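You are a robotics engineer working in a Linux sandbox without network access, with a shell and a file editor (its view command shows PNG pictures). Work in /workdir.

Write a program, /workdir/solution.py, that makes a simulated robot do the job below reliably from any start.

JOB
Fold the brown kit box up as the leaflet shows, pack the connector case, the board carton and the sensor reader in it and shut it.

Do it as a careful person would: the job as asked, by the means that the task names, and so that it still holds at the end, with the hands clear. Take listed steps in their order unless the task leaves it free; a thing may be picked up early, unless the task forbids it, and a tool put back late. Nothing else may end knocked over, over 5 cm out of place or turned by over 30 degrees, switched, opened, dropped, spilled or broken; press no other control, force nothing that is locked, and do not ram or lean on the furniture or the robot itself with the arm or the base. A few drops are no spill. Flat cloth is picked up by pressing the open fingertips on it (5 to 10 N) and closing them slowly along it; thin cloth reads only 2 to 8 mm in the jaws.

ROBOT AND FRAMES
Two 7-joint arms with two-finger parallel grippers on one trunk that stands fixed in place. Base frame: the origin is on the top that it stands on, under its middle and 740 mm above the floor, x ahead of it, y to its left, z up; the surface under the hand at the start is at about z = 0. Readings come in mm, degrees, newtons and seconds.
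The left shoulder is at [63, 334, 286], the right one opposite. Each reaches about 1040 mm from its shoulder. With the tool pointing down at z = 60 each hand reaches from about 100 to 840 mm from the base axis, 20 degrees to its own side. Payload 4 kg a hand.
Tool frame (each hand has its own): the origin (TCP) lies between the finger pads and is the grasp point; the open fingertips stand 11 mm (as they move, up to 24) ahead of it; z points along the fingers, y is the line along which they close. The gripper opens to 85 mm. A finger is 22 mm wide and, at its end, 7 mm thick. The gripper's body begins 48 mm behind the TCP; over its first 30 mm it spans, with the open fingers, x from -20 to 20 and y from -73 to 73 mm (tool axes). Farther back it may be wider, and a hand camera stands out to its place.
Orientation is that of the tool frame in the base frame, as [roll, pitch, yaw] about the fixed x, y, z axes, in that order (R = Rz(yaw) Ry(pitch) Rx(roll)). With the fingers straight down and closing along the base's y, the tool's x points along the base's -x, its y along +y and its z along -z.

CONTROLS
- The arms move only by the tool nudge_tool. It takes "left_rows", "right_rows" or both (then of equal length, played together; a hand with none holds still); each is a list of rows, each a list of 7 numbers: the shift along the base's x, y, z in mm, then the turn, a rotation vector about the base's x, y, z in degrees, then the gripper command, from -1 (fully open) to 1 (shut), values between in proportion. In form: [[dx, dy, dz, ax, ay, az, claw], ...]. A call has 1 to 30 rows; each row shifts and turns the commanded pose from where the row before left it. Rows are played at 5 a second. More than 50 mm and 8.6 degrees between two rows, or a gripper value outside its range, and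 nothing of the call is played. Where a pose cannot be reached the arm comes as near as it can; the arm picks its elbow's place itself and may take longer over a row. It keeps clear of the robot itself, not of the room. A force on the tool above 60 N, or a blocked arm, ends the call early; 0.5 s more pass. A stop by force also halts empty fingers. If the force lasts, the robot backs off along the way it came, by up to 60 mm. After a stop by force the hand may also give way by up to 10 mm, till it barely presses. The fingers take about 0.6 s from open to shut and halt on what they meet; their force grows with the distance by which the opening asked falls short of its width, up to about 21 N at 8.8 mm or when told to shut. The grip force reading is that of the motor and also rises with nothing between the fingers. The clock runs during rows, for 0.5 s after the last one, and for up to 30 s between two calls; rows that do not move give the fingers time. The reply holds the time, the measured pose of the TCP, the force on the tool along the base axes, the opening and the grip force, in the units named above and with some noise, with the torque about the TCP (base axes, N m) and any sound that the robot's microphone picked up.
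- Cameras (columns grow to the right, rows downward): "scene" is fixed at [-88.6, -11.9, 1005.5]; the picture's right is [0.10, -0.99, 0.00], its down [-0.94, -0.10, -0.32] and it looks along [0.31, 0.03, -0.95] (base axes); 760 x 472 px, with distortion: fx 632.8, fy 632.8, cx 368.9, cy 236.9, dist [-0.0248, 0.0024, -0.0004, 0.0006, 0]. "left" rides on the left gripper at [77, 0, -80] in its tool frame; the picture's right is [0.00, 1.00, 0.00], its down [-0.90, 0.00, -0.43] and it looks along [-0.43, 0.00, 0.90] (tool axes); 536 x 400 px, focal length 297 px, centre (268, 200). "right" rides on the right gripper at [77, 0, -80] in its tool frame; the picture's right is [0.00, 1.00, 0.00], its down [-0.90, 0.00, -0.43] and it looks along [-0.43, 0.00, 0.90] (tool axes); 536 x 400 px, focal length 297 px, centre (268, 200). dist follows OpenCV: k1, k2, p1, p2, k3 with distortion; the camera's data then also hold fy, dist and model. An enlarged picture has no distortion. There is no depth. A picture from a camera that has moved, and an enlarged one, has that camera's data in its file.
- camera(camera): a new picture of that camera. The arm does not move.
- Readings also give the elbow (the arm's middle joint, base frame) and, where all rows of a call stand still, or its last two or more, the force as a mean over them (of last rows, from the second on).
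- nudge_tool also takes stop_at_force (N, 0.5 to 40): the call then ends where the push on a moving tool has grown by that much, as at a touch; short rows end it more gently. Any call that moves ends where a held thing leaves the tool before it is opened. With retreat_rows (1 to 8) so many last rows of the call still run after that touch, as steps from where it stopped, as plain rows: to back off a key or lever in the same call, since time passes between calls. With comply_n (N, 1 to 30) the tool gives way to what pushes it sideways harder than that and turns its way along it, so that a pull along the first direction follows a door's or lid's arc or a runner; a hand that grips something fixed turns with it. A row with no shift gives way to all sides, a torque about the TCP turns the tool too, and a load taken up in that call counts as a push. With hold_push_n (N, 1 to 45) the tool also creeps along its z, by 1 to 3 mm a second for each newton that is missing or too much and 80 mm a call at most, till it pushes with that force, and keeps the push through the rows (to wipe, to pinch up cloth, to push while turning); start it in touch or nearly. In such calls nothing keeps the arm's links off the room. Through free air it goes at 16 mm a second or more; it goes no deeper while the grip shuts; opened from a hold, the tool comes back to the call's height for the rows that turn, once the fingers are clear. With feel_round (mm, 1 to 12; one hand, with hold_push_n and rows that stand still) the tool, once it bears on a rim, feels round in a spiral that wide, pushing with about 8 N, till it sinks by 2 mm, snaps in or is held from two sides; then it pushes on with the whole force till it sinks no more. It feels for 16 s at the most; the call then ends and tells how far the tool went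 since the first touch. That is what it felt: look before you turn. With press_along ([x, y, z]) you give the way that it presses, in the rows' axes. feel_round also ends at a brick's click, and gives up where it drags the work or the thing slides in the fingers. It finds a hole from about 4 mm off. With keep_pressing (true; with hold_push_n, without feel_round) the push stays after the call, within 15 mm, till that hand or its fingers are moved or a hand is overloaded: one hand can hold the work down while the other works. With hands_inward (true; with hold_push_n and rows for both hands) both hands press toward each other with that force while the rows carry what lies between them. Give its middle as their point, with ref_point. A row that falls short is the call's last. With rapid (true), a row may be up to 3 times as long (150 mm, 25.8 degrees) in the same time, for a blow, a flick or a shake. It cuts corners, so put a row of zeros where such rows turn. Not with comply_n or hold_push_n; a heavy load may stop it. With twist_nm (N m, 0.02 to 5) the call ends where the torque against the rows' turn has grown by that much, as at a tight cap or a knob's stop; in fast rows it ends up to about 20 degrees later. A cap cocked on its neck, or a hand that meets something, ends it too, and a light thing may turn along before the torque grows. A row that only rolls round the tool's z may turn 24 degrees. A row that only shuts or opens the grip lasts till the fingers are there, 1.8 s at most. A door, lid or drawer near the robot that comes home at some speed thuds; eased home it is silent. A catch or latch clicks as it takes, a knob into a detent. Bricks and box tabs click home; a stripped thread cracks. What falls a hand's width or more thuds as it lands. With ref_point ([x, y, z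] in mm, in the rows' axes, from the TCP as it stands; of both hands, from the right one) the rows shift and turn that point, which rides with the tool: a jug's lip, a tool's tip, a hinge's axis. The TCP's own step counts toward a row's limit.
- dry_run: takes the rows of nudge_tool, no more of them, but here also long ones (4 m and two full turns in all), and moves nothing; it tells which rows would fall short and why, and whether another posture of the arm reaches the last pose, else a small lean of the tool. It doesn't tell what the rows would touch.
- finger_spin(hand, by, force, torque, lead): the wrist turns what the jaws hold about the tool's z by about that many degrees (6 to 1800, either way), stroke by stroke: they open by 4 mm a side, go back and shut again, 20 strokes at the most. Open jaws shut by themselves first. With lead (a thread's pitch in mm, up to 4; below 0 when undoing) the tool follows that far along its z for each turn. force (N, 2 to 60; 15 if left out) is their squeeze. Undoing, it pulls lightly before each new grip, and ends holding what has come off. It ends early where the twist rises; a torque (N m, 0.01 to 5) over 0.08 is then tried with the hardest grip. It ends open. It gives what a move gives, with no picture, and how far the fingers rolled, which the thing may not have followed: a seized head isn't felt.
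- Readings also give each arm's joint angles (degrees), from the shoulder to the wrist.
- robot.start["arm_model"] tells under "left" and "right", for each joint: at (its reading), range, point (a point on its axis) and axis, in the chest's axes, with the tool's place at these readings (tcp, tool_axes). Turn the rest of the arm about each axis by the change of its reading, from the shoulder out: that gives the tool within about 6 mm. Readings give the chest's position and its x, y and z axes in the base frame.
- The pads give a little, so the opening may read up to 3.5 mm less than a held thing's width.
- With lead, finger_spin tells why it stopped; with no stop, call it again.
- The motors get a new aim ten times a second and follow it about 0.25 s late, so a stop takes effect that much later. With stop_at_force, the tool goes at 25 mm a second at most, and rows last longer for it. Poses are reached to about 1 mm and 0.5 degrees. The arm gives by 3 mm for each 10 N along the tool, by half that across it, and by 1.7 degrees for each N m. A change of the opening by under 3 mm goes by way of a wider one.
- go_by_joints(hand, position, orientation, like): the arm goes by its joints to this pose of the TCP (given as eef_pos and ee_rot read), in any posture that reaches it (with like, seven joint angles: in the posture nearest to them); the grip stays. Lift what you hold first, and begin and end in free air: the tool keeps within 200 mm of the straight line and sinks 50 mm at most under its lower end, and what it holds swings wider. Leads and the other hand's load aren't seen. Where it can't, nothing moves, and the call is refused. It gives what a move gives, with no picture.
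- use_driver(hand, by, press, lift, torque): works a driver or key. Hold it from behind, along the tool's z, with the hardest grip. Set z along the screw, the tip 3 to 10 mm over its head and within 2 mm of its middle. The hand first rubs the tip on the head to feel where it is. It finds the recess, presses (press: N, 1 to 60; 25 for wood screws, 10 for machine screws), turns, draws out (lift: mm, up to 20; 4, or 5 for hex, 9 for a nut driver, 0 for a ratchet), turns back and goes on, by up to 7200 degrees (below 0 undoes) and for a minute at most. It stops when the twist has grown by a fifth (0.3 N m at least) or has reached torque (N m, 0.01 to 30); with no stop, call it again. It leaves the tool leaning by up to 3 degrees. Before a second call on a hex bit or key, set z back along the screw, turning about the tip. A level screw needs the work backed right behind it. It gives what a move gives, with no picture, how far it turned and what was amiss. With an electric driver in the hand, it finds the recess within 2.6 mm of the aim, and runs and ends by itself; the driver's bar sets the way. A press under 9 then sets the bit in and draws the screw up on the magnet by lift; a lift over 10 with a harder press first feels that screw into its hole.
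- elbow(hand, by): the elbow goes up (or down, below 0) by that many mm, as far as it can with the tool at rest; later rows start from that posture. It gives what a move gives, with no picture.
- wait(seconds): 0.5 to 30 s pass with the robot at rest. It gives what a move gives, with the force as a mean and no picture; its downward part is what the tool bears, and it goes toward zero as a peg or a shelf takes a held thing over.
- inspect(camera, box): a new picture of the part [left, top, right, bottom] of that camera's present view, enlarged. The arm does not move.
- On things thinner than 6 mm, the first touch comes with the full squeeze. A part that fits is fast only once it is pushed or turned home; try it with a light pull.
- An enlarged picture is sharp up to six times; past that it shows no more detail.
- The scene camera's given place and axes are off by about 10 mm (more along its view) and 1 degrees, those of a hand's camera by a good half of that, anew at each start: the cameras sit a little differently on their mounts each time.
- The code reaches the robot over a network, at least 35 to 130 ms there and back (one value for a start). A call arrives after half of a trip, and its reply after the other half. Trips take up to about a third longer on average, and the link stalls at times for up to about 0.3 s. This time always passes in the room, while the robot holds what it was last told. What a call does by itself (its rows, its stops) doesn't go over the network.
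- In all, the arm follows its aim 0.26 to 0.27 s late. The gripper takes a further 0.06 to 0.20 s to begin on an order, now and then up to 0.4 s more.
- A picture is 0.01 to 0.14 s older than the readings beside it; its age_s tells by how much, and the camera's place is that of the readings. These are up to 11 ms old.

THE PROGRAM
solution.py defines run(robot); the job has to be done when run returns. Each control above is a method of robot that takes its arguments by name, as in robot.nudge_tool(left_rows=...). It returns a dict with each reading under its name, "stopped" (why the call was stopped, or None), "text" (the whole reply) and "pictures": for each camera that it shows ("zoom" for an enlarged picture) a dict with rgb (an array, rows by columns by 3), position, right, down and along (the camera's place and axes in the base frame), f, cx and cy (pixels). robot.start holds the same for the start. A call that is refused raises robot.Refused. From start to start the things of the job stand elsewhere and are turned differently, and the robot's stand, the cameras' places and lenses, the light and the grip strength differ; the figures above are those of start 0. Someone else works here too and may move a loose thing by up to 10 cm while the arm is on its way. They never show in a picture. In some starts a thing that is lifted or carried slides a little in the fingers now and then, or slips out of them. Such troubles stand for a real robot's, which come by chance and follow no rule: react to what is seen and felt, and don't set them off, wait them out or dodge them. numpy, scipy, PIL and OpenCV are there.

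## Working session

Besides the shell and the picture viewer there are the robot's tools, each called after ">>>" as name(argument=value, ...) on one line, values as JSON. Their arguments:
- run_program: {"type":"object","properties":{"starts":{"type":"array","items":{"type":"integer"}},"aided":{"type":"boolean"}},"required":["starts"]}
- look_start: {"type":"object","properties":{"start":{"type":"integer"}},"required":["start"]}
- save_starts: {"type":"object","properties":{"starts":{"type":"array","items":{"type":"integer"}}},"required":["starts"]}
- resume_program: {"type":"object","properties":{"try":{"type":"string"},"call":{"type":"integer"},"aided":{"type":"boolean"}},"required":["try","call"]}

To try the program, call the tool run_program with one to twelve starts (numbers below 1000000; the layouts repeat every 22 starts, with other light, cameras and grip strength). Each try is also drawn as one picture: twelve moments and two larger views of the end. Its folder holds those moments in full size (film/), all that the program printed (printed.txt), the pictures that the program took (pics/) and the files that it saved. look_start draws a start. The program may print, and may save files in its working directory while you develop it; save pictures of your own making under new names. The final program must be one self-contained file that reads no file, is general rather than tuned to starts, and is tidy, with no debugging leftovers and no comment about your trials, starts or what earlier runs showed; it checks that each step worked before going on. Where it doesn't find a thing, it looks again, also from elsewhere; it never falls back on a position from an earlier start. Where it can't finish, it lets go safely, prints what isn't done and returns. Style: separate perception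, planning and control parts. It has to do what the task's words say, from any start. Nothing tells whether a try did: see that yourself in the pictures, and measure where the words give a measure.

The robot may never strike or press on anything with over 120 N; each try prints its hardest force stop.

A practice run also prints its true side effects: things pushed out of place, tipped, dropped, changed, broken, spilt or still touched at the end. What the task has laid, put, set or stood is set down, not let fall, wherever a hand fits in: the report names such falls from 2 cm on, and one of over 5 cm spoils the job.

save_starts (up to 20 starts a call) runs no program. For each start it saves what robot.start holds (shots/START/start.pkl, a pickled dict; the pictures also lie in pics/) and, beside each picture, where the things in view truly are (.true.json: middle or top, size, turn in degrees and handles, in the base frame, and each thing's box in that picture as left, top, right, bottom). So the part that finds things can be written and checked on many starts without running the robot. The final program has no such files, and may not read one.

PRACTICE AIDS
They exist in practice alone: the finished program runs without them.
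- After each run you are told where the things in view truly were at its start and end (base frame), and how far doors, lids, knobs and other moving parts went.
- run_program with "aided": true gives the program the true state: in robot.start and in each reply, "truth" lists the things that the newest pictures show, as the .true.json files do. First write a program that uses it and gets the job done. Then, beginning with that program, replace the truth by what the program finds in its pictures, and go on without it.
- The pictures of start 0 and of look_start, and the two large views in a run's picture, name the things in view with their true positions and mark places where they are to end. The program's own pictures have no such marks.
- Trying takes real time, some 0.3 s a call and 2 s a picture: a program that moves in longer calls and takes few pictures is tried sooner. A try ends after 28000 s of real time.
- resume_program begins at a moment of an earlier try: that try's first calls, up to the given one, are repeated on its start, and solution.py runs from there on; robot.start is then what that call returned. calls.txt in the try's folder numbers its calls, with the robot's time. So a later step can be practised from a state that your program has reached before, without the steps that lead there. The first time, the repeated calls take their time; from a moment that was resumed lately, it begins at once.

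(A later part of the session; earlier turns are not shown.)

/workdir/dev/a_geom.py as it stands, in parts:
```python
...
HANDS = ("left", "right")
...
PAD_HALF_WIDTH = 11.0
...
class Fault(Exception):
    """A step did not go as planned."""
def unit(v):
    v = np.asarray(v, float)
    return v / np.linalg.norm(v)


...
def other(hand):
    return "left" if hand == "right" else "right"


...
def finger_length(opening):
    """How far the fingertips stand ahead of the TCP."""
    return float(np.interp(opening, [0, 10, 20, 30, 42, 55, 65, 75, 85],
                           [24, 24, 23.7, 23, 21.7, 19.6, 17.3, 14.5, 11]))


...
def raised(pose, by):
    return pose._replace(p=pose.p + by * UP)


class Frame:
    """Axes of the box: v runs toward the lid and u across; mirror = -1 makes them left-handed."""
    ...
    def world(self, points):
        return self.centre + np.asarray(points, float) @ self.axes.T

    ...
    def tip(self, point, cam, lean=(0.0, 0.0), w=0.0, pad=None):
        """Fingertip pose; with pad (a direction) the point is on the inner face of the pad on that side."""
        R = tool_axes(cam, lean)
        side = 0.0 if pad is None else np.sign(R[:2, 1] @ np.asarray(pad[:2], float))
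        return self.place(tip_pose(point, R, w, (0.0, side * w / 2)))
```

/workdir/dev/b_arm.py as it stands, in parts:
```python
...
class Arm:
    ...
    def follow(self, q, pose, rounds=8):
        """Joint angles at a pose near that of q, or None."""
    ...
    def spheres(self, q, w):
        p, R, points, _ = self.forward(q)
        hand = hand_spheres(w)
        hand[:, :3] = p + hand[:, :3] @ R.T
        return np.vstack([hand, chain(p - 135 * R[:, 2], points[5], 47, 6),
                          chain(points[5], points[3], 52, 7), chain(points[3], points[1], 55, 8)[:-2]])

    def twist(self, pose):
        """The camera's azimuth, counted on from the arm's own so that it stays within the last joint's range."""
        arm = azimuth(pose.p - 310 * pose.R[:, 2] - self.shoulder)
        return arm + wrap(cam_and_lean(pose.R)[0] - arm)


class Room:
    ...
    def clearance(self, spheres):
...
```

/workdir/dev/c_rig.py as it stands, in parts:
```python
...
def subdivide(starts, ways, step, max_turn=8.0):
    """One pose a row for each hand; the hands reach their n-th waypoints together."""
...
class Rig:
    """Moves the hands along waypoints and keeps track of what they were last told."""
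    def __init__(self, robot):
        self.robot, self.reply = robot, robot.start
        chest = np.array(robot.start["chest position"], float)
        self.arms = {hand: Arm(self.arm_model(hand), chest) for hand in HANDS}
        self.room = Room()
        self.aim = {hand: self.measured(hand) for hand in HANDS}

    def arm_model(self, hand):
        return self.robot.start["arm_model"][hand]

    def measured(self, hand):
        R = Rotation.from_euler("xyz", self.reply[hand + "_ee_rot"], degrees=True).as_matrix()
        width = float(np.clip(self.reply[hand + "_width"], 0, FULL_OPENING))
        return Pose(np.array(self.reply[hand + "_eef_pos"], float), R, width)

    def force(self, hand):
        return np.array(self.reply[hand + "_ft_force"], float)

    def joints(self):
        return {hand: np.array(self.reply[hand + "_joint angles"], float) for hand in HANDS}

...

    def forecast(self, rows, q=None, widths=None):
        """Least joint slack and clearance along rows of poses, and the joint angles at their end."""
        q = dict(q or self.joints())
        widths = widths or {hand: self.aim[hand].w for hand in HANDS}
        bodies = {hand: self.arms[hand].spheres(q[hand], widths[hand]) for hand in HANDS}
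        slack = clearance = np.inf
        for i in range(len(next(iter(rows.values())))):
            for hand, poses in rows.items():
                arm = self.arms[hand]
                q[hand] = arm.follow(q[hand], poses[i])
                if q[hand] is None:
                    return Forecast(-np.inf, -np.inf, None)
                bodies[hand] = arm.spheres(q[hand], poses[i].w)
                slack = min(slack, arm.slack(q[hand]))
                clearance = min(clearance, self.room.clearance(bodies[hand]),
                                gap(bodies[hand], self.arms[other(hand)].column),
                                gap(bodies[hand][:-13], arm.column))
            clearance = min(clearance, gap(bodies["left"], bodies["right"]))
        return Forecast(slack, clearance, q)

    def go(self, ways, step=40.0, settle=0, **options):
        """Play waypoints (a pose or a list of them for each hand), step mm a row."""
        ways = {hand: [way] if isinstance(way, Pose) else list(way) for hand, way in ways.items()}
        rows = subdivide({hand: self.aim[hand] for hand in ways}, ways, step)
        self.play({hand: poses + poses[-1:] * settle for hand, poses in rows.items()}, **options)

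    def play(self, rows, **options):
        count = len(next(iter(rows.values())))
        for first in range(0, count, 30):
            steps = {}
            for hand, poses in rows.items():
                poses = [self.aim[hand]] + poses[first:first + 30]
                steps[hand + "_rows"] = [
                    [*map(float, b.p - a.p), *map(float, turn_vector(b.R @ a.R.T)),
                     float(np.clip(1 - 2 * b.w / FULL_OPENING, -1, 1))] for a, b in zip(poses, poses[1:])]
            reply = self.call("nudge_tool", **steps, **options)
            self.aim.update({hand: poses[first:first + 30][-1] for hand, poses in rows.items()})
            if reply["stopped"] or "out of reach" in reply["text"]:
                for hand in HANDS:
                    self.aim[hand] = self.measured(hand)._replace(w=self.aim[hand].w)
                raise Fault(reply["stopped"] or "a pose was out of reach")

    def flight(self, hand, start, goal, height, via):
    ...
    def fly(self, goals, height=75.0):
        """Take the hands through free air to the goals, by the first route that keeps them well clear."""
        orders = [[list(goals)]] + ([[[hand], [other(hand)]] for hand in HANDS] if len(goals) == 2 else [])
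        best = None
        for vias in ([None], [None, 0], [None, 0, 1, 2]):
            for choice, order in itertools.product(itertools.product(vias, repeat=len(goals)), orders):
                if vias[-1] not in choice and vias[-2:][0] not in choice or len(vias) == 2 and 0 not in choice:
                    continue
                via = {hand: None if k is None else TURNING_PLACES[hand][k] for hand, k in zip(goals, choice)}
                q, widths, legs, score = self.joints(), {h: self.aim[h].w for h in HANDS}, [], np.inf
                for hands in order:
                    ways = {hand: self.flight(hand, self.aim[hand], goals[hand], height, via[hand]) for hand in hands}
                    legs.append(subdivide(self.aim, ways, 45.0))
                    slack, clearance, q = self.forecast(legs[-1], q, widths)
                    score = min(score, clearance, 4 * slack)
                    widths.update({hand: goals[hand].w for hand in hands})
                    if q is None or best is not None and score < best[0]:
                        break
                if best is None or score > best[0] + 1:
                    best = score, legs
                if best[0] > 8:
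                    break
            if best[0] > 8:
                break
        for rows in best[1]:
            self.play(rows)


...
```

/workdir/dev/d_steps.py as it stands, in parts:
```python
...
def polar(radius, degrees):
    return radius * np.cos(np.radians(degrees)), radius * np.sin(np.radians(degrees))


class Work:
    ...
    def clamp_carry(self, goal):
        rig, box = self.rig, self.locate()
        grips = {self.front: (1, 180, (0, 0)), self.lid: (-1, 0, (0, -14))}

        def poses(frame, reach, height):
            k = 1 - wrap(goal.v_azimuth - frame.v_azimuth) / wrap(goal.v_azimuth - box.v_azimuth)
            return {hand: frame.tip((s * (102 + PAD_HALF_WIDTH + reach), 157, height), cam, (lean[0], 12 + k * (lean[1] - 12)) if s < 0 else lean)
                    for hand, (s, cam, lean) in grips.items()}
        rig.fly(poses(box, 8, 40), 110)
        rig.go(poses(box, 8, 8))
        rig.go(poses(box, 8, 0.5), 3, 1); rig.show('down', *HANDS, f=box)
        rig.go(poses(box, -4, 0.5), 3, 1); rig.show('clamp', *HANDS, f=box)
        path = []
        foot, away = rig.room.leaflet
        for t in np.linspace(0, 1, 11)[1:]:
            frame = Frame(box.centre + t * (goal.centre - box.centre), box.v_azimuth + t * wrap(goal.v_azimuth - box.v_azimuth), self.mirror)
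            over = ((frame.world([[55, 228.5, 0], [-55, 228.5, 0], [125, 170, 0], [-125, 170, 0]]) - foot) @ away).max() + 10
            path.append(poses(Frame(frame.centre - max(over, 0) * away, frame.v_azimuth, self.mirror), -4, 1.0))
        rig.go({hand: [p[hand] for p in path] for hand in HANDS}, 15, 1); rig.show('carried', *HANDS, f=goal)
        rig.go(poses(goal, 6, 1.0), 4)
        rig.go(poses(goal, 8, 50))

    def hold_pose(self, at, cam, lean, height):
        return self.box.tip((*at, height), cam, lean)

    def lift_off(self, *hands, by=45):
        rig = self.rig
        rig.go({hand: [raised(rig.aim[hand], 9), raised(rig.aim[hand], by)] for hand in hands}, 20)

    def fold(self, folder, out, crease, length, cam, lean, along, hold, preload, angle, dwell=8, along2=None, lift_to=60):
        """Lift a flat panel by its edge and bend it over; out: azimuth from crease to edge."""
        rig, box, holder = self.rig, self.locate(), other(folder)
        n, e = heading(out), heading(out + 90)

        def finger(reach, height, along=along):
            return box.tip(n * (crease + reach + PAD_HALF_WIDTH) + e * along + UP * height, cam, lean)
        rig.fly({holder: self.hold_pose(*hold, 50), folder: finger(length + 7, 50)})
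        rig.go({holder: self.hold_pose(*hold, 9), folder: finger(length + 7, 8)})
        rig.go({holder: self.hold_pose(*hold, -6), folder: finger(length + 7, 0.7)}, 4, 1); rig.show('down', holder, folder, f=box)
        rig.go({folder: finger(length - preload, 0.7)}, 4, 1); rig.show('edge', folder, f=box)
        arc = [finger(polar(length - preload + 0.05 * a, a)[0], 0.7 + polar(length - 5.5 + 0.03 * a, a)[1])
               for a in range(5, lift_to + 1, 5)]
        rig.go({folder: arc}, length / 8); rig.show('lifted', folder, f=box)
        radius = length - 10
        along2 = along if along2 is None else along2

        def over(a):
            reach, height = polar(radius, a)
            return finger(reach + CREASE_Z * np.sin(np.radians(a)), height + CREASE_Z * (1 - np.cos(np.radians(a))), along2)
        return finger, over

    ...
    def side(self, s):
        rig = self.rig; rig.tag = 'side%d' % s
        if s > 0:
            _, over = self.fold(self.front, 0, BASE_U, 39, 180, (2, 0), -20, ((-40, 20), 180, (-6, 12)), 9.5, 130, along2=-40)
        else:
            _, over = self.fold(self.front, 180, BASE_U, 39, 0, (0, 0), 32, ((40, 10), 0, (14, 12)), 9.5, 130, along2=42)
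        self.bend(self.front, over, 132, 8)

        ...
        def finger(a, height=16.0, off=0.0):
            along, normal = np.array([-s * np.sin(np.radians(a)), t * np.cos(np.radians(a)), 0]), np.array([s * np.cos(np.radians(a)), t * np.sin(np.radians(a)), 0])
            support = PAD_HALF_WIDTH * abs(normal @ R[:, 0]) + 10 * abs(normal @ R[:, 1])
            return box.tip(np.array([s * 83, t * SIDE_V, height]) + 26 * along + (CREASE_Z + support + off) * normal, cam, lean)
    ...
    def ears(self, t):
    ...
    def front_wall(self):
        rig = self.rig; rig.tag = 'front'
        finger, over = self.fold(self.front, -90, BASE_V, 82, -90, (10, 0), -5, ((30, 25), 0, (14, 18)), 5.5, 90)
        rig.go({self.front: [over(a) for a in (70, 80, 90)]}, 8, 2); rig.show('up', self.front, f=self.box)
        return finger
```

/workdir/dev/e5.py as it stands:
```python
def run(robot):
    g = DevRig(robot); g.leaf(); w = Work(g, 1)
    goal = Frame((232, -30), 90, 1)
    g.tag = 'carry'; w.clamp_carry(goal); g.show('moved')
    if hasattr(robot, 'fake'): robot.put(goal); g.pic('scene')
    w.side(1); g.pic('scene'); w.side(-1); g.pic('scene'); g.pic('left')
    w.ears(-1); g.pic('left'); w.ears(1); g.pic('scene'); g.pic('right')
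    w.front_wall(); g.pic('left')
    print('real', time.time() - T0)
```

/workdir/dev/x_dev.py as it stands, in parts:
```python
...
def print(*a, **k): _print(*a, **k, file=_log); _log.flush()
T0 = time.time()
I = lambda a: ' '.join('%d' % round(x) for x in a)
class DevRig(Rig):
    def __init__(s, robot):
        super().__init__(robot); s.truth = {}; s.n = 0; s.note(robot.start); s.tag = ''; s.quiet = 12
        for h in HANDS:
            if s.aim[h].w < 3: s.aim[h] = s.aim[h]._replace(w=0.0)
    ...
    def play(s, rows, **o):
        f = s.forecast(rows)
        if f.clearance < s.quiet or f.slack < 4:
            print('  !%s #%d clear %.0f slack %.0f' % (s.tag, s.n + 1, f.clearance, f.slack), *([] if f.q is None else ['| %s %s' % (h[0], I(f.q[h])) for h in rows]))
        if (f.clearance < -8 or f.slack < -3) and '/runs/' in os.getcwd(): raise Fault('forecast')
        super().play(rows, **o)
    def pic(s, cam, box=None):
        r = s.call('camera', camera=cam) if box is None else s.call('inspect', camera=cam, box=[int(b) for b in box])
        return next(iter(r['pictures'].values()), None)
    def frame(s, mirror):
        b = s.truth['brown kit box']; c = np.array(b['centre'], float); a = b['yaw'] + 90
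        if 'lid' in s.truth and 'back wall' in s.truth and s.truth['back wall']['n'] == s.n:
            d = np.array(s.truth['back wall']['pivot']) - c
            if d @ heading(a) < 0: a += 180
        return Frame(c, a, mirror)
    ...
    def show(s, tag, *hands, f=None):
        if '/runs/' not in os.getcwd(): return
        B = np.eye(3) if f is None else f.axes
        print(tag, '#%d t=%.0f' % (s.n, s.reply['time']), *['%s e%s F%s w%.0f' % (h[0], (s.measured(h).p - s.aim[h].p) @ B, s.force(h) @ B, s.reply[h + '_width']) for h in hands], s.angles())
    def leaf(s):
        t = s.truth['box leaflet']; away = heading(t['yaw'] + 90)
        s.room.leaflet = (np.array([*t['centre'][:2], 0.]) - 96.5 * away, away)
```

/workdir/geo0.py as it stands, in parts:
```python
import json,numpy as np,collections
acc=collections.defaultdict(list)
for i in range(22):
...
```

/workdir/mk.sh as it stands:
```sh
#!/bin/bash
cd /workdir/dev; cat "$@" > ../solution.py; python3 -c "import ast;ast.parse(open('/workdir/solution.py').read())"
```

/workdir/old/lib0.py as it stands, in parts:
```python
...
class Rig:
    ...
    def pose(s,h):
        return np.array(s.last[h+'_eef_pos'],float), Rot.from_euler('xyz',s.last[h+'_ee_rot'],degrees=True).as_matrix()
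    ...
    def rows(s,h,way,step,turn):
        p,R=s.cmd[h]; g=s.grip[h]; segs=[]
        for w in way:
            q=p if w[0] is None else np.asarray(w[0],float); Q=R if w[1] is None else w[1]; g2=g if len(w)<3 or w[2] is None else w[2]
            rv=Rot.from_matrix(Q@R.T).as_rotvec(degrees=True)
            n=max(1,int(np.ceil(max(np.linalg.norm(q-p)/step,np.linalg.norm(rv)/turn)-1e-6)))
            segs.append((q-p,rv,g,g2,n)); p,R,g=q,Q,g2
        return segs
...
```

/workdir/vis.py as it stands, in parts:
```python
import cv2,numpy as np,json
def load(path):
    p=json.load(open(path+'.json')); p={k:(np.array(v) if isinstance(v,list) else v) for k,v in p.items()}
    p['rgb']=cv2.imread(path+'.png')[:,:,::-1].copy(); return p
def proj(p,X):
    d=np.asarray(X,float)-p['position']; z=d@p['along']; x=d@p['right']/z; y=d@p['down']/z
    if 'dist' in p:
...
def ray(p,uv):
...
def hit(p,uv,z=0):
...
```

```bash
cd /workdir && python3 - <<'E'
s=open('dev/b_arm.py').read()
s=s.replace('''    def twist(self, pose):''','''    def ease(self, point, room=285.0):
        """The least lean (base axes) that keeps the wrist that far from the shoulder with the fingertips at point."""
        away = np.asarray(point, float)[:2] - self.shoulder[:2]
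        return unit(away) * np.degrees(np.arcsin(np.clip((room - np.linalg.norm(away)) / 334, 0, 0.8)))

    def twist(self, pose):''')
open('dev/b_arm.py','w').write(s)
s=open('dev/d_steps.py').read()
a=s.index("            k = 1 - wrap"); b=s.index("        rig.fly(poses(box, 8, 40)")
s=s[:a]+'''            found = {}
            for hand, (s, cam, _) in grips.items():
                point = (s * (102 + PAD_HALF_WIDTH + reach), 157, height)
                lean = rig.arms[hand].ease(frame.world(point)) @ frame.axes[:2, :2]
                found[hand] = frame.tip(point, cam, (s * min(s * lean[0], 2), lean[1]))
            return found
'''+s[b:]
open('dev/d_steps.py','w').write(s)
E
./mk.sh a_geom.py b_arm.py c_rig.py x_dev.py d_steps.py e5.py && time python3 fake.py 6
```

```text
  !carry #6 clear -5 slack 7 | l 83 33 13 138 -18 22 -53 | r 47 51 -20 86 22 46 105
  !side1 #12 clear 10 slack 8 | l 78 35 10 137 43 -6 67 | r 27 42 -21 110 23 33 117
  !side1 #17 clear 11 slack 9 | l 64 27 -8 135 44 8 66 | r 23 30 -26 115 18 40 119
  !side-1 #21 clear 9 slack 6 | l 38 40 -8 114 -27 31 -20 | r 90 30 11 139 -26 12 -55
  !side-1 #22 clear 9 slack 6 | l 38 42 -8 115 -28 28 -19 | r 88 32 9 139 -27 10 -54
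real 4.318464040756226
sim time 123
real	0m5.306s
user	0m5.227s
sys	0m0.081s
```

```bash
cd /workdir && python3 - <<'E'
s=open('dev/x_dev.py').read()
s=s.replace("""'| %s %s' % (h[0], I(f.q[h])) for h in rows]))""","""'| %s %s' % (h[0], I(f.q[h])) for h in rows]), s.why(rows))""")
s=s.replace("    def pic(s, cam","""    def why(s, rows):
        q = s.joints(); B = {h: s.arms[h].spheres(q[h], s.aim[h].w) for h in HANDS}; worst = (1e9,)
        def g(n, a, b, i):
            d = np.linalg.norm(a[:, None, :3] - b[None, :, :3], axis=2) - a[:, 3:] - b[:, 3]; k = np.unravel_index(d.argmin(), d.shape)
            return (round(d.min()), n, 'row%d' % i, int(k[0]), int(k[1]))
        for i in range(len(next(iter(rows.values())))):
            for h, P in rows.items():
                q[h] = s.arms[h].follow(q[h], P[i])
                if q[h] is None: return 'noik %s row%d' % (h, i)
                B[h] = s.arms[h].spheres(q[h], P[i].w)
                worst = min(worst, g(h + '-post', B[h], s.room.post, i), g(h + '-col', B[h][:-13], s.arms[h].column, i), g(h + '-ocol', B[h], s.arms[other(h)].column, i), (round(s.room.clearance(B[h])) + .5, h + '-leaf', 'row%d' % i))
            worst = min(worst, g('l-r', B['left'], B['right'], i))
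        return ' '.join(map(str, worst[1:]))
    def pic(s, cam""")
open('dev/x_dev.py','w').write(s)
E
./mk.sh a_geom.py b_arm.py c_rig.py x_dev.py d_steps.py e5.py && time python3 fake.py 6
```

```text
  !carry #6 clear -5 slack 7 | l 83 33 13 138 -18 22 -53 | r 47 51 -20 86 22 46 105 l-r row10 3 3
  !side1 #12 clear 10 slack 8 | l 78 35 10 137 43 -6 67 | r 27 42 -21 110 23 33 117 left-post row2 3 6
  !side1 #17 clear 11 slack 9 | l 64 27 -8 135 44 8 66 | r 23 30 -26 115 18 40 119 left-post row0 3 6
  !side-1 #21 clear 9 slack 6 | l 38 40 -8 114 -27 31 -20 | r 90 30 11 139 -26 12 -55 right-post row1 9 6
  !side-1 #22 clear 9 slack 6 | l 38 42 -8 115 -28 28 -19 | r 88 32 9 139 -27 10 -54 right-post row0 9 6
real 4.279174089431763
sim time 123
real	0m5.255s
user	0m5.343s
sys	0m0.100s
```

```bash
cd /workdir && sed -i 's/grips = {self.front: (1, 180, (0, 0))/grips = {self.front: (1, 0, (0, 0))/' dev/d_steps.py && ./mk.sh a_geom.py b_arm.py c_rig.py x_dev.py d_steps.py e5.py && time python3 fake.py 6
```

```text
  !carry #6 clear 11 slack 7 | l 83 33 13 138 -18 22 -53 | r 64 49 11 87 -11 45 -49 right-leaf row11
  !side1 #12 clear 10 slack 8 | l 78 35 10 137 43 -6 67 | r 20 45 -32 110 36 37 105 left-post row2 3 6
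  !side1 #17 clear 11 slack 9 | l 64 27 -8 135 44 8 66 | r 15 34 -40 115 29 43 108 left-post row0 3 6
  !side-1 #21 clear 9 slack 6 | l 38 40 -8 114 -27 31 -20 | r 85 30 4 139 -11 11 -70 right-post row1 9 6
  !side-1 #22 clear 9 slack 6 | l 38 42 -8 115 -28 28 -19 | r 84 31 4 139 -11 9 -70 right-post row0 9 6
real 4.8467042446136475
sim time 123
real	0m5.930s
user	0m5.798s
sys	0m0.125s
```

>>> run_program(starts=[6], aided=true)

```text
start 6: the program crashed; ended at 22 s after 8 calls; force stops 0; side effects: none; picture: runs/018_start6/film.png
truly, at the start (base frame, mm): brown kit box middle [146.0, 22.0, 2.0], turned -80.0 degrees; connector case middle [3.0, 176.0, 9.0], turned -16.0 degrees; brown kit box inside top [147.0, 22.0, 3.0], turned -80.0 degrees; board carton middle [238.0, 309.0, 9.0], turned 127.0 degrees; sensor reader middle [267.0, -304.0, 9.0], turned -68.0 degrees; box leaflet middle [483.0, -78.0, 133.0], turned -97.0 degrees; brown kit box right lid wing middle [308.0, -38.0, 2.0], turned to 0.0 degrees (shut 90.0, open 0.0); brown kit box lid flap middle [357.0, 57.0, 2.0], turned to 0.0 degrees (shut 90.0, open 0.0); brown kit box lid middle [291.0, 46.0, 2.0], turned to -0.0 degrees (shut 90.0, open 0.0); brown kit box right back ear middle [236.0, -60.0, 2.0], turned to 0.0 degrees (shut 90.0, open 0.0); brown kit box back wall middle [221.0, 35.0, 2.0], turned to -0.0 degrees (shut 90.0, open 0.0); brown kit box left lid wing middle [279.0, 132.0, 2.0], turned to 0.0 degrees (shut 90.0, open 0.0); brown kit box right side middle [162.0, -73.0, 2.0], turned to 0.0 degrees (shut 90.0, open 0.0); hub hood middle [245.0, 725.0, 40.0], turned -90.0 degrees; brown kit box left back ear middle [204.0, 129.0, 2.0], turned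 to 0.0 degrees (shut 90.0, open 0.0)
truly, at the end (base frame, mm): brown kit box middle [232.0, -31.0, 2.0], turned 0.0 degrees; connector case middle [3.0, 176.0, 9.0], turned -16.0 degrees; brown kit box inside top [232.0, -29.0, 3.0], turned 0.0 degrees; board carton middle [238.0, 309.0, 9.0], turned 127.0 degrees; brown kit box right lid wing middle [319.0, 118.0, 2.0], turned to 0.1 degrees (shut 90.0, open 0.0); brown kit box left back ear middle [137.0, 45.0, 2.0], turned to 0.1 degrees (shut 90.0, open 0.0); brown kit box right back ear middle [328.0, 44.0, 2.0], turned to 0.0 degrees (shut 90.0, open 0.0); brown kit box lid middle [233.0, 116.0, 2.0], turned to -0.0 degrees (shut 90.0, open 0.0); brown kit box lid flap middle [234.0, 183.0, 2.0], turned to 0.0 degrees (shut 90.0, open 0.0); brown kit box back wall middle [233.0, 45.0, 2.0], turned to -0.0 degrees (shut 90.0, open 0.0); brown kit box left side middle [136.0, -30.0, 2.0], turned to 0.3 degrees (shut 90.0, open 0.0); brown kit box right side middle [328.0, -32.0, 2.0], turned to 0.1 degrees (shut 90.0, open 0.0); box leaflet middle [483.0, -78.0, 133.0], turned -97.0 degrees; brown kit box left front ear middle [136.0, -108.0, 2.0], turned to 0.1 degrees (shut 90.0, open 0.0); brown kit box right front ear middle [327.0, -109.0, 2.0], turned to 0.1 degrees (shut 90.0, open 0.0); brown kit box front wall middle [231.0, -107.0, 2.0], turned to 0.0 degrees (shut 90.0, open 0.0)
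truly, parts that move: brown kit box right lid wing turns from 90 (shut) to 0 (open) degrees: 0 at the start, 0 to 0.1 on the way, 0.1 at the end; brown kit box lid flap turns from 90 (shut) to 0 (open) degrees: 0 at the start, 0 to 0 on the way, 0 at the end; brown kit box lid turns from 90 (shut) to 0 (open) degrees: -0 at the start, -0 to 0.1 on the way, -0 at the end; brown kit box right back ear turns from 90 (shut) to 0 (open) degrees: 0 at the start, 0 to 0 on the way, 0 at the end; brown kit box back wall turns from 90 (shut) to 0 (open) degrees: -0 at the start, -0 to -0 on the way, -0 at the end; brown kit box left lid wing turns from 90 (shut) to 0 (open) degrees: 0 at the start, 0 to 0.2 on the way, 0.2 at the end; brown kit box right side turns from 90 (shut) to 0 (open) degrees: 0 at the start, 0 to 0.1 on the way, 0.1 at the end; brown kit box left back ear turns from 90 (shut) to 0 (open) degrees: 0 at the start, 0 to 0.1 on the way, 0.1 at the end
Traceback (most recent call last):
  File "solution.py", line 544, in run
    if hasattr(robot, 'fake'): robot.put(goal); g.pic('scene')
                               ~~~~~~~~~^^^^^^
TypeError: Robot.__getattr__.<locals>.call() takes 0 positional arguments but 1 was given
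```

```bash
cd /workdir && cat runs/018_start6/log.txt && python3 - <<'E'
s=open('dev/x_dev.py').read()
s=s.replace("T0 = time.time()","T0 = time.time(); REAL = '/runs/' in os.getcwd(); START = int(os.getcwd().split('start')[-1].split('_')[0]) % 22 if REAL else int(sys.argv[1])")
s=s.replace("        t = s.truth['box leaflet'];","        import json\n        t = [t for t in json.load(open('/workdir/shots/%d/pics/000_scene.true.json' % START))['things'] if t['name'] == 'box leaflet'][0];")
open('dev/x_dev.py','w').write(s)
E
cat > dev/e5.py <<'E'
def run(robot):
    g = DevRig(robot); g.leaf(); w = Work(g, 1)
    goal = Frame((232, -30), 90, 1)
    if not REAL:
        g.tag = 'carry'; w.clamp_carry(goal); g.show('moved'); robot.put(goal)
    g.pic('scene')
    try:
        w.side(1); g.pic('scene'); w.side(-1); g.pic('scene'); g.pic('left')
        w.ears(-1); g.pic('left'); w.ears(1); g.pic('scene'); g.pic('right')
        w.front_wall(); g.pic('left')
    except Fault as e: print('FAULT', e)
    print('real', time.time() - T0)
E
./mk.sh a_geom.py b_arm.py c_rig.py x_dev.py d_steps.py e5.py
```

```text
down #4 t=12 l e[-0.6 -0.6 -0.7] F[-0.4 -0.4  2.9] w0 r e[-0.8  1.4 -0.5] F[-1.1  0.2  1.5] w0  | 146 22 2 y-80 t0
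clamp #5 t=14 l e[-5.3  0.2 -0.4] F[-8.2  1.2  5.6] w0 r e[ 4.1  1.  -0.4] F[5.7 0.8 2.1] w0  | 145 23 2 y-80 t0
  !carry #6 clear 11 slack 7 | l 82 33 13 138 -17 22 -54 | r 64 49 10 87 -11 44 -50 right-leaf row11
carried #6 t=19 l e[-1.3  2.5 -1.6] F[-6.8  1.3  2.5] w0 r e[ 7.9 -0.5  0.1] F[7.3 0.1 0.3] w0  | 232 -30 2 y-1 t0
moved #8 t=22  | 232 -31 2 y0 t0
```

>>> resume_program(try="018_start6", call=8, aided=true)

```text
start 6: the program ran to its end; ended at 130 s after 55 calls; force stops 0; side effects: kit box is still touched; picture: runs/019_start6/film.png
truly, at the start (base frame, mm): brown kit box middle [146.0, 22.0, 2.0], turned -80.0 degrees; connector case middle [3.0, 176.0, 9.0], turned -16.0 degrees; brown kit box inside top [147.0, 22.0, 3.0], turned -80.0 degrees; board carton middle [238.0, 309.0, 9.0], turned 127.0 degrees; sensor reader middle [267.0, -304.0, 9.0], turned -68.0 degrees; box leaflet middle [483.0, -78.0, 133.0], turned -97.0 degrees; brown kit box right lid wing middle [308.0, -38.0, 2.0], turned to 0.0 degrees (shut 90.0, open 0.0); brown kit box lid flap middle [357.0, 57.0, 2.0], turned to 0.0 degrees (shut 90.0, open 0.0); brown kit box lid middle [291.0, 46.0, 2.0], turned to -0.0 degrees (shut 90.0, open 0.0); brown kit box right back ear middle [236.0, -60.0, 2.0], turned to 0.0 degrees (shut 90.0, open 0.0); brown kit box back wall middle [221.0, 35.0, 2.0], turned to -0.0 degrees (shut 90.0, open 0.0); brown kit box left lid wing middle [279.0, 132.0, 2.0], turned to 0.0 degrees (shut 90.0, open 0.0); brown kit box right side middle [162.0, -73.0, 2.0], turned to 0.0 degrees (shut 90.0, open 0.0); hub hood middle [245.0, 725.0, 40.0], turned -90.0 degrees; brown kit box left back ear middle [204.0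, 129.0, 2.0], turned to 0.0 degrees (shut 90.0, open 0.0)
truly, at the end (base frame, mm): brown kit box middle [238.0, -32.0, 2.0], turned 1.0 degrees; connector case middle [3.0, 176.0, 9.0], turned -16.0 degrees; brown kit box inside top [238.0, -31.0, 3.0], turned 1.0 degrees; board carton middle [238.0, 309.0, 9.0], turned 127.0 degrees; sensor reader middle [267.0, -304.0, 9.0], turned -68.0 degrees; brown kit box back wall middle [236.0, 44.0, 2.0], turned to 0.1 degrees (shut 90.0, open 0.0); brown kit box right side middle [334.0, -31.0, 2.0], turned to 0.2 degrees (shut 90.0, open 0.0); brown kit box right back ear middle [332.0, 45.0, 2.0], turned to 0.2 degrees (shut 90.0, open 0.0); brown kit box front wall middle [239.0, -109.0, 2.0], turned to 0.0 degrees (shut 90.0, open 0.0); brown kit box wall top middle [239.0, -132.0, 2.0], turned to -0.2 degrees (shut 90.0, open 0.0); brown kit box inner wall middle [240.0, -154.0, 2.0], turned to 0.1 degrees (shut 90.0, open 0.0); brown kit box lid middle [235.0, 115.0, 2.0], turned to 0.1 degrees (shut 90.0, open 0.0); brown kit box right front ear middle [335.0, -108.0, 2.0], turned to 0.0 degrees (shut 90.0, open 0.0); brown kit box right lid wing middle [321.0, 119.0, 2.0], turned to 0.2 degrees (shut 90.0, open 0.0); brown kit box left front ear middle [143.0, -111.0, 2.0], turned to 0.1 degrees (shut 90.0, open 0.0); brown kit box left side middle [141.0, -34.0, 2.0], turned to 2.3 degrees (shut 90.0, open 0.0)
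truly, parts that move: brown kit box right lid wing turns from 90 (shut) to 0 (open) degrees: 0 at the start, 0 to 0.2 on the way, 0.2 at the end; brown kit box lid flap turns from 90 (shut) to 0 (open) degrees: 0 at the start, 0 to 0.1 on the way, 0.1 at the end; brown kit box lid turns from 90 (shut) to 0 (open) degrees: -0 at the start, -0.1 to 0.1 on the way, 0.1 at the end; brown kit box right back ear turns from 90 (shut) to 0 (open) degrees: 0 at the start, 0 to 0.2 on the way, 0.2 at the end; brown kit box back wall turns from 90 (shut) to 0 (open) degrees: -0 at the start, -0.1 to 0.2 on the way, 0.1 at the end; brown kit box left lid wing turns from 90 (shut) to 0 (open) degrees: 0 at the start, 0 to 0.3 on the way, 0.2 at the end; brown kit box right side turns from 90 (shut) to 0 (open) degrees: 0 at the start, 0 to 0.2 on the way, 0.2 at the end; brown kit box left back ear turns from 90 (shut) to 0 (open) degrees: 0 at the start, 0 to 0.1 on the way, 0.1 at the end
```

```bash
cd /workdir && cat runs/019*/log.txt | cut -c1-200
```

```text
  !side1 #4 clear 10 slack 9 | l 77 35 10 136 43 -6 66 | r 20 45 -32 110 36 37 105 left-post row3 3 6
down #4 t=31 l e[ 5.2 -3.4  7.1] F[ 0.2  0.6 16.6] w0 r e[ 0.4 -0.4  1.7] F[-0.8 -0.3 -0.1] w0  | 233 -31 2 y0 t0
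edge #5 t=33 r e[-0.6 -0.2  1.8] F[-0.6  0.1  0.1] w0  | 233 -31 2 y0 t0
lifted #6 t=36 r e[1.  0.  1.3] F[-0.4 -0.1  0.3] w0  | 233 -31 2 y0 t0
over #7 t=40 r e[ 0.7 -0.1  1. ] F[-0.2  0.2  0.3] w0  | 233 -31 2 y0 t0
rest #9 t=42  | 233 -31 2 y0 t0
  !side-1 #13 clear 10 slack 6 | l 39 40 -6 114 -29 31 -19 | r 84 30 4 139 -11 11 -70 right-post row1 9 6
  !side-1 #14 clear 10 slack 6 | l 39 42 -7 114 -29 29 -18 | r 84 31 3 139 -11 9 -70 right-post row0 9 6
down #14 t=54 l e[ 3.9 -1.   7.2] F[-1.7  3.2 15.7] w0 r e[ 0.5 -0.6  1.7] F[ 0.2 -0.3  0.1] w0  | 233 -31 2 y0 t0
edge #15 t=56 r e[-4.9 -2.5  0.9] F[-12.   -2.4   1.5] w0  | 236 -32 2 y1 t0
lifted #16 t=60 r e[ 1.9 -0.7  1.9] F[ 0.7 -0.2 -0.5] w0 ls=2 | 238 -32 2 y1 t0
over #17 t=63 r e[-0.1 -0.7  1.6] F[-0.1  0.2  0.2] w0 ls=2 | 238 -32 2 y1 t0
rest #19 t=66 ls=2 | 238 -32 2 y1 t0
ear #27 t=78 r e[ 1.1 -0.7 -0. ] F[-0.8  0.5 -0.2] w0 ls=2 | 238 -32 2 y1 t0
rest #28 t=80 ls=2 | 238 -32 2 y1 t0
ear #31 t=88 r e[ 0.1 -0.1  0.8] F[-0.1 -0.4  0.1] w0 ls=2? | 238 -32 2 y1 t0
rest #32 t=90 ls=2? | 238 -32 2 y1 t0
ear #40 t=103 l e[ 4.4 -0.9 -0.6] F[0.3 0.2 0.3] w0 ls=2 | 238 -32 2 y1 t0
rest #41 t=105 ls=2 | 238 -32 2 y1 t0
ear #44 t=113 l e[ 4.2 -0.5 -0.6] F[ 0.2 -0.3  0.5] w0 ls=2 | 238 -32 2 y1 t0
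rest #45 t=114 ls=2 | 238 -32 2 y1 t0
down #51 t=122 l e[5.9 0.4 6.7] F[-1.5  3.3 14.7] w0 r e[ 2.2 -1.6  1.5] F[-0.1  0.5  1. ] w0 ls=2 | 238 -32 2 y1 t0
edge #52 t=124 r e[ 1.4 -2.6  1.6] F[ 0.2 -0.2 -0.3] w0 ls=2 | 238 -32 2 y1 t0
lifted #53 t=127 r e[ 1.7 -1.1  1.1] F[-0.6 -0.3  0.6] w0 ls=2 | 238 -32 2 y1 t0
up #54 t=130 r e[ 0.2 -0.5  1.4] F[ 0.4 -0.  -0.4] w0 ls=2 | 238 -32 2 y1 t0
real 228.86724376678467
```

```bash
cd /workdir
python3 - <<'E'
s=open('dev/c_rig.py').read()
s=s.replace("""        self.aim = {hand: self.measured(hand) for hand in HANDS}
""","""        self.aim = {hand: self.measured(hand) for hand in HANDS}
        self.bias = {hand: np.zeros(3) for hand in HANDS}  # added to the aim to make up for sag
        self.sent = {hand: np.zeros(3) for hand in HANDS}  # the part of the bias that the robot has had
""")
s=s.replace("""                poses = [self.aim[hand]] + poses[first:first + 30]
""","""                poses = ([self.aim[hand]._replace(p=self.aim[hand].p + self.sent[hand])]
                         + [pose._replace(p=pose.p + self.bias[hand]) for pose in poses[first:first + 30]])
                self.sent[hand] = self.bias[hand]
""")
s=s.replace("""                    self.aim[hand] = self.measured(hand)._replace(w=self.aim[hand].w)
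""","""                    self.aim[hand] = self.measured(hand)._replace(w=self.aim[hand].w)
                    self.bias[hand] = self.sent[hand] = np.zeros(3)
""")
s=s.replace("""    def forecast(self""","""    def trim(self, *hands):
        \"\"\"In free air: make up, from the next move on, for how far the fingertips are off their aim.\"\"\"
        for hand in hands:
            aim, now = self.aim[hand], self.measured(hand)
            error = now.p - aim.p + (now.R - aim.R)[:, 2] * finger_length(aim.w)
            self.bias[hand] = np.clip(self.sent[hand] - error, -6, 6)

    def forecast(self""")
s=s.replace("""        for rows in best[1]:
""","""        self.bias.update({hand: np.zeros(3) for hand in goals})
        for rows in best[1]:
""")
s=s.replace("subdivide(self.aim, ways, 45.0)","subdivide(self.aim, ways, 39.0)").replace("step=40.0, settle","step=39.0, settle")
open('dev/c_rig.py','w').write(s)
s=open('dev/d_steps.py').read()
s=s.replace("""        rig.go({holder: self.hold_pose(*hold, 9), folder: finger(length + 7, 8)})
        rig.go({holder: self.hold_pose(*hold, -6), folder: finger(length + 7, 0.7)}, 4, 1); rig.show('down', holder, folder, f=box)
        rig.go({folder: finger(length - preload, 0.7)}, 4, 1); rig.show('edge', folder, f=box)
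""","""        rig.go({holder: self.hold_pose(*hold, 9), folder: finger(length + 7, 6)}, 20)
        rig.trim(*HANDS)
        rig.go({holder: self.hold_pose(*hold, -8), folder: finger(length + 7, -0.6)}, 5, 1); rig.show('down', holder, folder, f=box)
        self.press(holder, 28)
        rig.go({folder: finger(length - preload, -0.3)}, 4, 1); rig.show('edge', holder, folder, f=box)
        if REAL and -rig.force(folder) @ box.axes @ n > -preload * 0.6: raise Fault('no edge')
""")
s=s.replace("0.7 + polar(length - 5.5","0.2 + polar(length - 5.5")
s=s.replace("""    def lift_off(""","""    def press(self, hand, force):
        missing = force - self.rig.force(hand)[2]
        if missing > 4 and REAL:
            self.rig.go({hand: raised(self.rig.aim[hand], -min(missing / 2.6, 6))}, 4)

    def lift_off(""")
s=s.replace("rig.show('lifted', folder, f=box)","rig.show('lifted', folder, f=box)\n        if REAL and -rig.force(folder) @ box.axes @ n > -0.8: raise Fault('slipped')")
open('dev/d_steps.py','w').write(s)
s=open('dev/x_dev.py').read()
s=s.replace("s.quiet = 12","s.quiet = 4 if REAL else 12")
open('dev/x_dev.py','w').write(s)
E
./mk.sh a_geom.py b_arm.py c_rig.py x_dev.py d_steps.py e5.py; python3 fake.py 6 | tail -1
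```

```text
sim time 125
```

>>> resume_program(try="018_start6", call=8, aided=true)

```text
start 6: the program ran to its end; ended at 37 s after 7 calls; force stops 0; side effects: kit box is still touched; picture: runs/020_start6/film.png
truly, at the start (base frame, mm): brown kit box middle [146.0, 22.0, 2.0], turned -80.0 degrees; connector case middle [3.0, 176.0, 9.0], turned -16.0 degrees; brown kit box inside top [147.0, 22.0, 3.0], turned -80.0 degrees; board carton middle [238.0, 309.0, 9.0], turned 127.0 degrees; sensor reader middle [267.0, -304.0, 9.0], turned -68.0 degrees; box leaflet middle [483.0, -78.0, 133.0], turned -97.0 degrees; brown kit box right lid wing middle [308.0, -38.0, 2.0], turned to 0.0 degrees (shut 90.0, open 0.0); brown kit box lid flap middle [357.0, 57.0, 2.0], turned to 0.0 degrees (shut 90.0, open 0.0); brown kit box lid middle [291.0, 46.0, 2.0], turned to -0.0 degrees (shut 90.0, open 0.0); brown kit box right back ear middle [236.0, -60.0, 2.0], turned to 0.0 degrees (shut 90.0, open 0.0); brown kit box back wall middle [221.0, 35.0, 2.0], turned to -0.0 degrees (shut 90.0, open 0.0); brown kit box left lid wing middle [279.0, 132.0, 2.0], turned to 0.0 degrees (shut 90.0, open 0.0); brown kit box right side middle [162.0, -73.0, 2.0], turned to 0.0 degrees (shut 90.0, open 0.0); hub hood middle [245.0, 725.0, 40.0], turned -90.0 degrees; brown kit box left back ear middle [204.0, 129.0, 2.0], turned to 0.0 degrees (shut 90.0, open 0.0)
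truly, at the end (base frame, mm): brown kit box middle [232.0, -31.0, 2.0], turned -1.0 degrees; connector case middle [3.0, 176.0, 9.0], turned -16.0 degrees; brown kit box inside top [233.0, -29.0, 3.0], turned -1.0 degrees; sensor reader middle [267.0, -304.0, 9.0], turned -68.0 degrees; brown kit box right side middle [329.0, -32.0, 3.0], turned to 5.0 degrees (shut 90.0, open 0.0); brown kit box left side middle [136.0, -30.0, 2.0], turned to 0.3 degrees (shut 90.0, open 0.0); brown kit box back wall middle [233.0, 45.0, 2.0], turned to 0.2 degrees (shut 90.0, open 0.0); brown kit box left back ear middle [137.0, 45.0, 2.0], turned to 0.2 degrees (shut 90.0, open 0.0); brown kit box right front ear middle [328.0, -110.0, 3.0], turned to 0.0 degrees (shut 90.0, open 0.0); brown kit box right back ear middle [329.0, 43.0, 3.0], turned to 0.2 degrees (shut 90.0, open 0.0); brown kit box front wall middle [232.0, -107.0, 2.0], turned to 0.0 degrees (shut 90.0, open 0.0); brown kit box left front ear middle [136.0, -108.0, 2.0], turned to 0.1 degrees (shut 90.0, open 0.0); brown kit box lid middle [234.0, 116.0, 2.0], turned to 0.0 degrees (shut 90.0, open 0.0); brown kit box wall top middle [232.0, -130.0, 2.0], turned to 0.0 degrees (shut 90.0, open 0.0); brown kit box left lid wing middle [148.0, 119.0, 2.0], turned to 0.3 degrees (shut 90.0, open 0.0); box leaflet middle [483.0, -78.0, 133.0], turned -97.0 degrees
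truly, parts that move: brown kit box right lid wing turns from 90 (shut) to 0 (open) degrees: 0 at the start, 0 to 0.1 on the way, 0.1 at the end; brown kit box lid flap turns from 90 (shut) to 0 (open) degrees: 0 at the start, 0 to 0.1 on the way, 0.1 at the end; brown kit box lid turns from 90 (shut) to 0 (open) degrees: -0 at the start, -0 to -0 on the way, 0 at the end; brown kit box right back ear turns from 90 (shut) to 0 (open) degrees: 0 at the start, 0 to 0.2 on the way, 0.2 at the end; brown kit box back wall turns from 90 (shut) to 0 (open) degrees: -0 at the start, -0 to 0.2 on the way, 0.2 at the end; brown kit box left lid wing turns from 90 (shut) to 0 (open) degrees: 0 at the start, 0 to 0.3 on the way, 0.3 at the end; brown kit box right side turns from 90 (shut) to 0 (open) degrees: 0 at the start, 0 to 5 on the way, 5 at the end; brown kit box left back ear turns from 90 (shut) to 0 (open) degrees: 0 at the start, 0 to 0.2 on the way, 0.2 at the end
```

```bash
cd /workdir && cat runs/020*/log.txt | cut -c1-200
```

```text
  #2 ['the right upper arm leant on something, up to 22 N']
  #3 ['the right upper arm leant on something, up to 16 N']
down #4 t=31 l e[0.3 0.5 9.1] F[-0.1  1.7 16.9] w0 r e[-0.8  0.2  0.7] F[ 0.6  0.  -0.2] w0  | 233 -31 2 y0 t0
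edge #6 t=34 l e[ 0.1  0.4 13.1] F[-1.   3.8 25.6] w0 r e[ 8.2 -0.8  3. ] F[14.7 -0.5  0.3] w0  | 233 -31 2 y0 t0
lifted #7 t=37 r e[-0.3  0.6  0.5] F[-0.7 -0.   0.3] w0 rs=5 | 232 -31 2 y-1 t0
FAULT slipped
real 16.99487328529358
```

```bash
cd /workdir && ls runs/020_start6/film; python3 -c "
import cv2;im=cv2.imread('runs/020_start6/film.png');print(im.shape)"
```

```text
00_20s.png
01_20s.png
02_22s.png
03_22s.png
04_22s.png
05_28s.png
06_28s.png
07_34s.png
08_34s.png
09_34s.png
10_37s.png
11_37s.png
(1000, 1280, 3)
```

View /workdir/runs/020_start6/film.png

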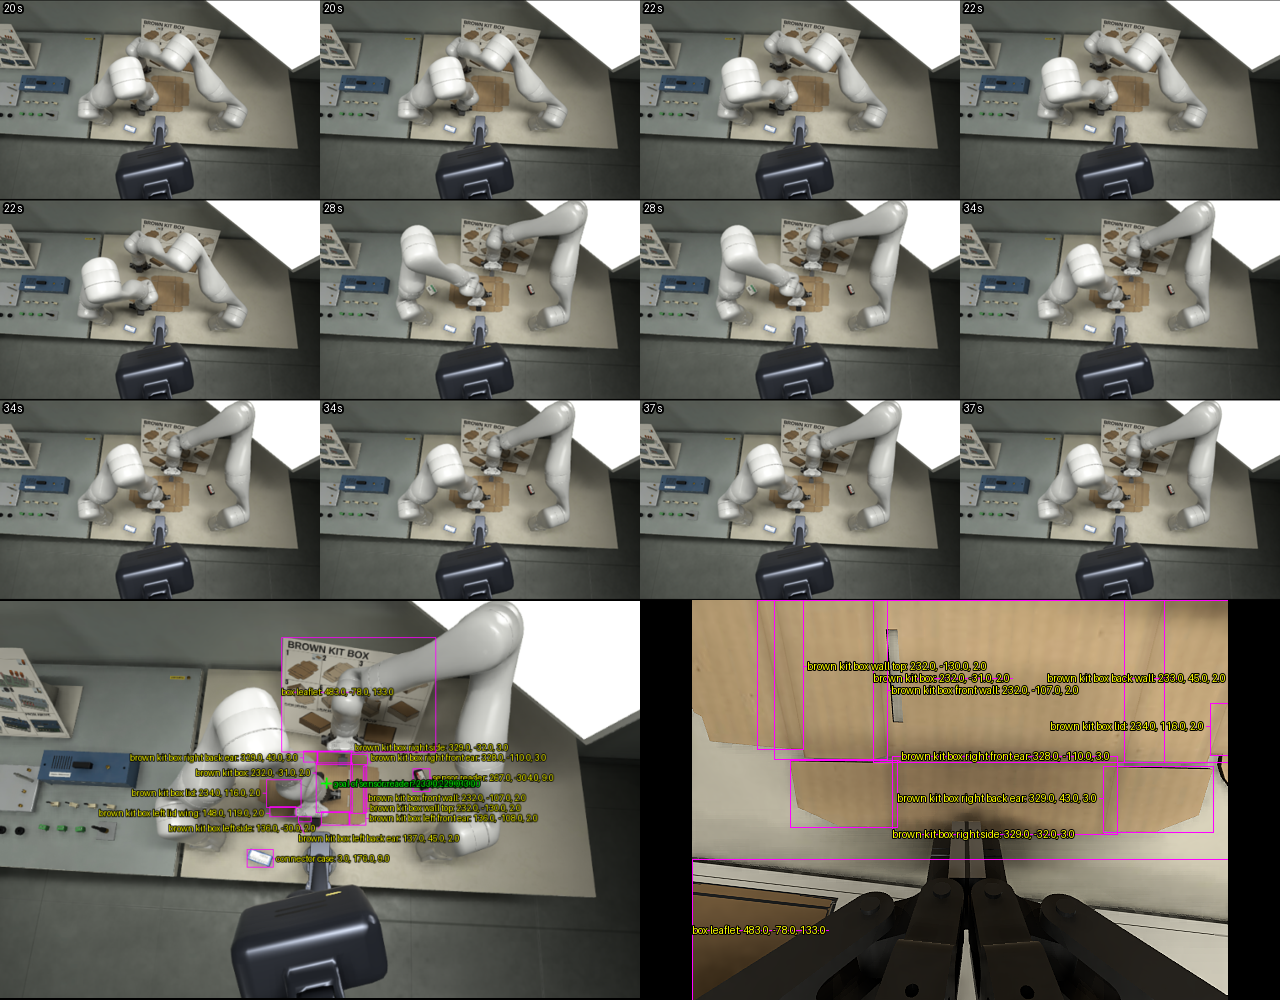

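```bash
cd /workdir && python3 - <<'E'
import json,pickle,numpy as np,cv2
from vis import *
for i in range(22):
    T={}
    for c in('scene','left','right'):
        for t in json.load(open(f'shots/{i}/pics/000_{c}.true.json'))['things']: T[t['name']]=t
    o=[(n[:10],[int(x) for x in t.get('centre',t.get('top'))[:2]]) for n,t in T.items() if not n.startswith(('brown','conn','board','sensor','box leaf'))]
    s=pickle.load(open(f'shots/{i}/start.pkl','rb')); n=np.array([.741,-.672,0])
    p=load(f'shots/{i}/pics/000_scene'); m=(p['rgb'].min(2)>235).astype(np.uint8); m[:, :450]=0; m=cv2.erode(m,np.ones((7,7)))
    ys,xs=np.nonzero(m); lamp=''
    if len(xs)>300:
        P=np.array([hit(p,(x,y),460) for x,y in zip(xs[::20],ys[::20])]); lamp='lamp n.p@460 min %d'%np.percentile(P@n,0.5)
    print(i,o[:2],'elbow',int(np.array(s['right_elbow'])@n),'tcp',int(np.array(s['right_eef_pos'])@n),lamp)
E
```

```text
0 [] elbow 294 tcp 302 
1 [('hub hood', [245, 825])] elbow 269 tcp 254 lamp n.p@460 min 177
2 [] elbow 373 tcp 411 
3 [] elbow 302 tcp 350 lamp n.p@460 min 514
4 [('hub hood', [245, 825])] elbow 262 tcp 241 lamp n.p@460 min 439
5 [] elbow 275 tcp 366 
6 [('hub hood', [245, 725])] elbow 343 tcp 379 lamp n.p@460 min 500
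7 [] elbow 278 tcp 281 lamp n.p@460 min 160
8 [('hub hood', [245, 725])] elbow 348 tcp 395 
9 [] elbow 275 tcp 274 
10 [] elbow 335 tcp 369 
11 [('hub hood', [245, 725])] elbow 267 tcp 254 
12 [('hub hood', [245, 725])] elbow 281 tcp 286 lamp n.p@460 min 493
13 [] elbow 308 tcp 352 lamp n.p@460 min 509
14 [] elbow 334 tcp 361 lamp n.p@460 min 195
15 [] elbow 296 tcp 362 
16 [('hub hood', [245, 825])] elbow 259 tcp 249 
17 [] elbow 354 tcp 369 lamp n.p@460 min 492
18 [] elbow 280 tcp 276 
19 [] elbow 383 tcp 409 lamp n.p@460 min -63
20 [] elbow 360 tcp 375 lamp n.p@460 min 186
21 [('hub hood', [245, 725])] elbow 338 tcp 365 lamp n.p@460 min 490
```

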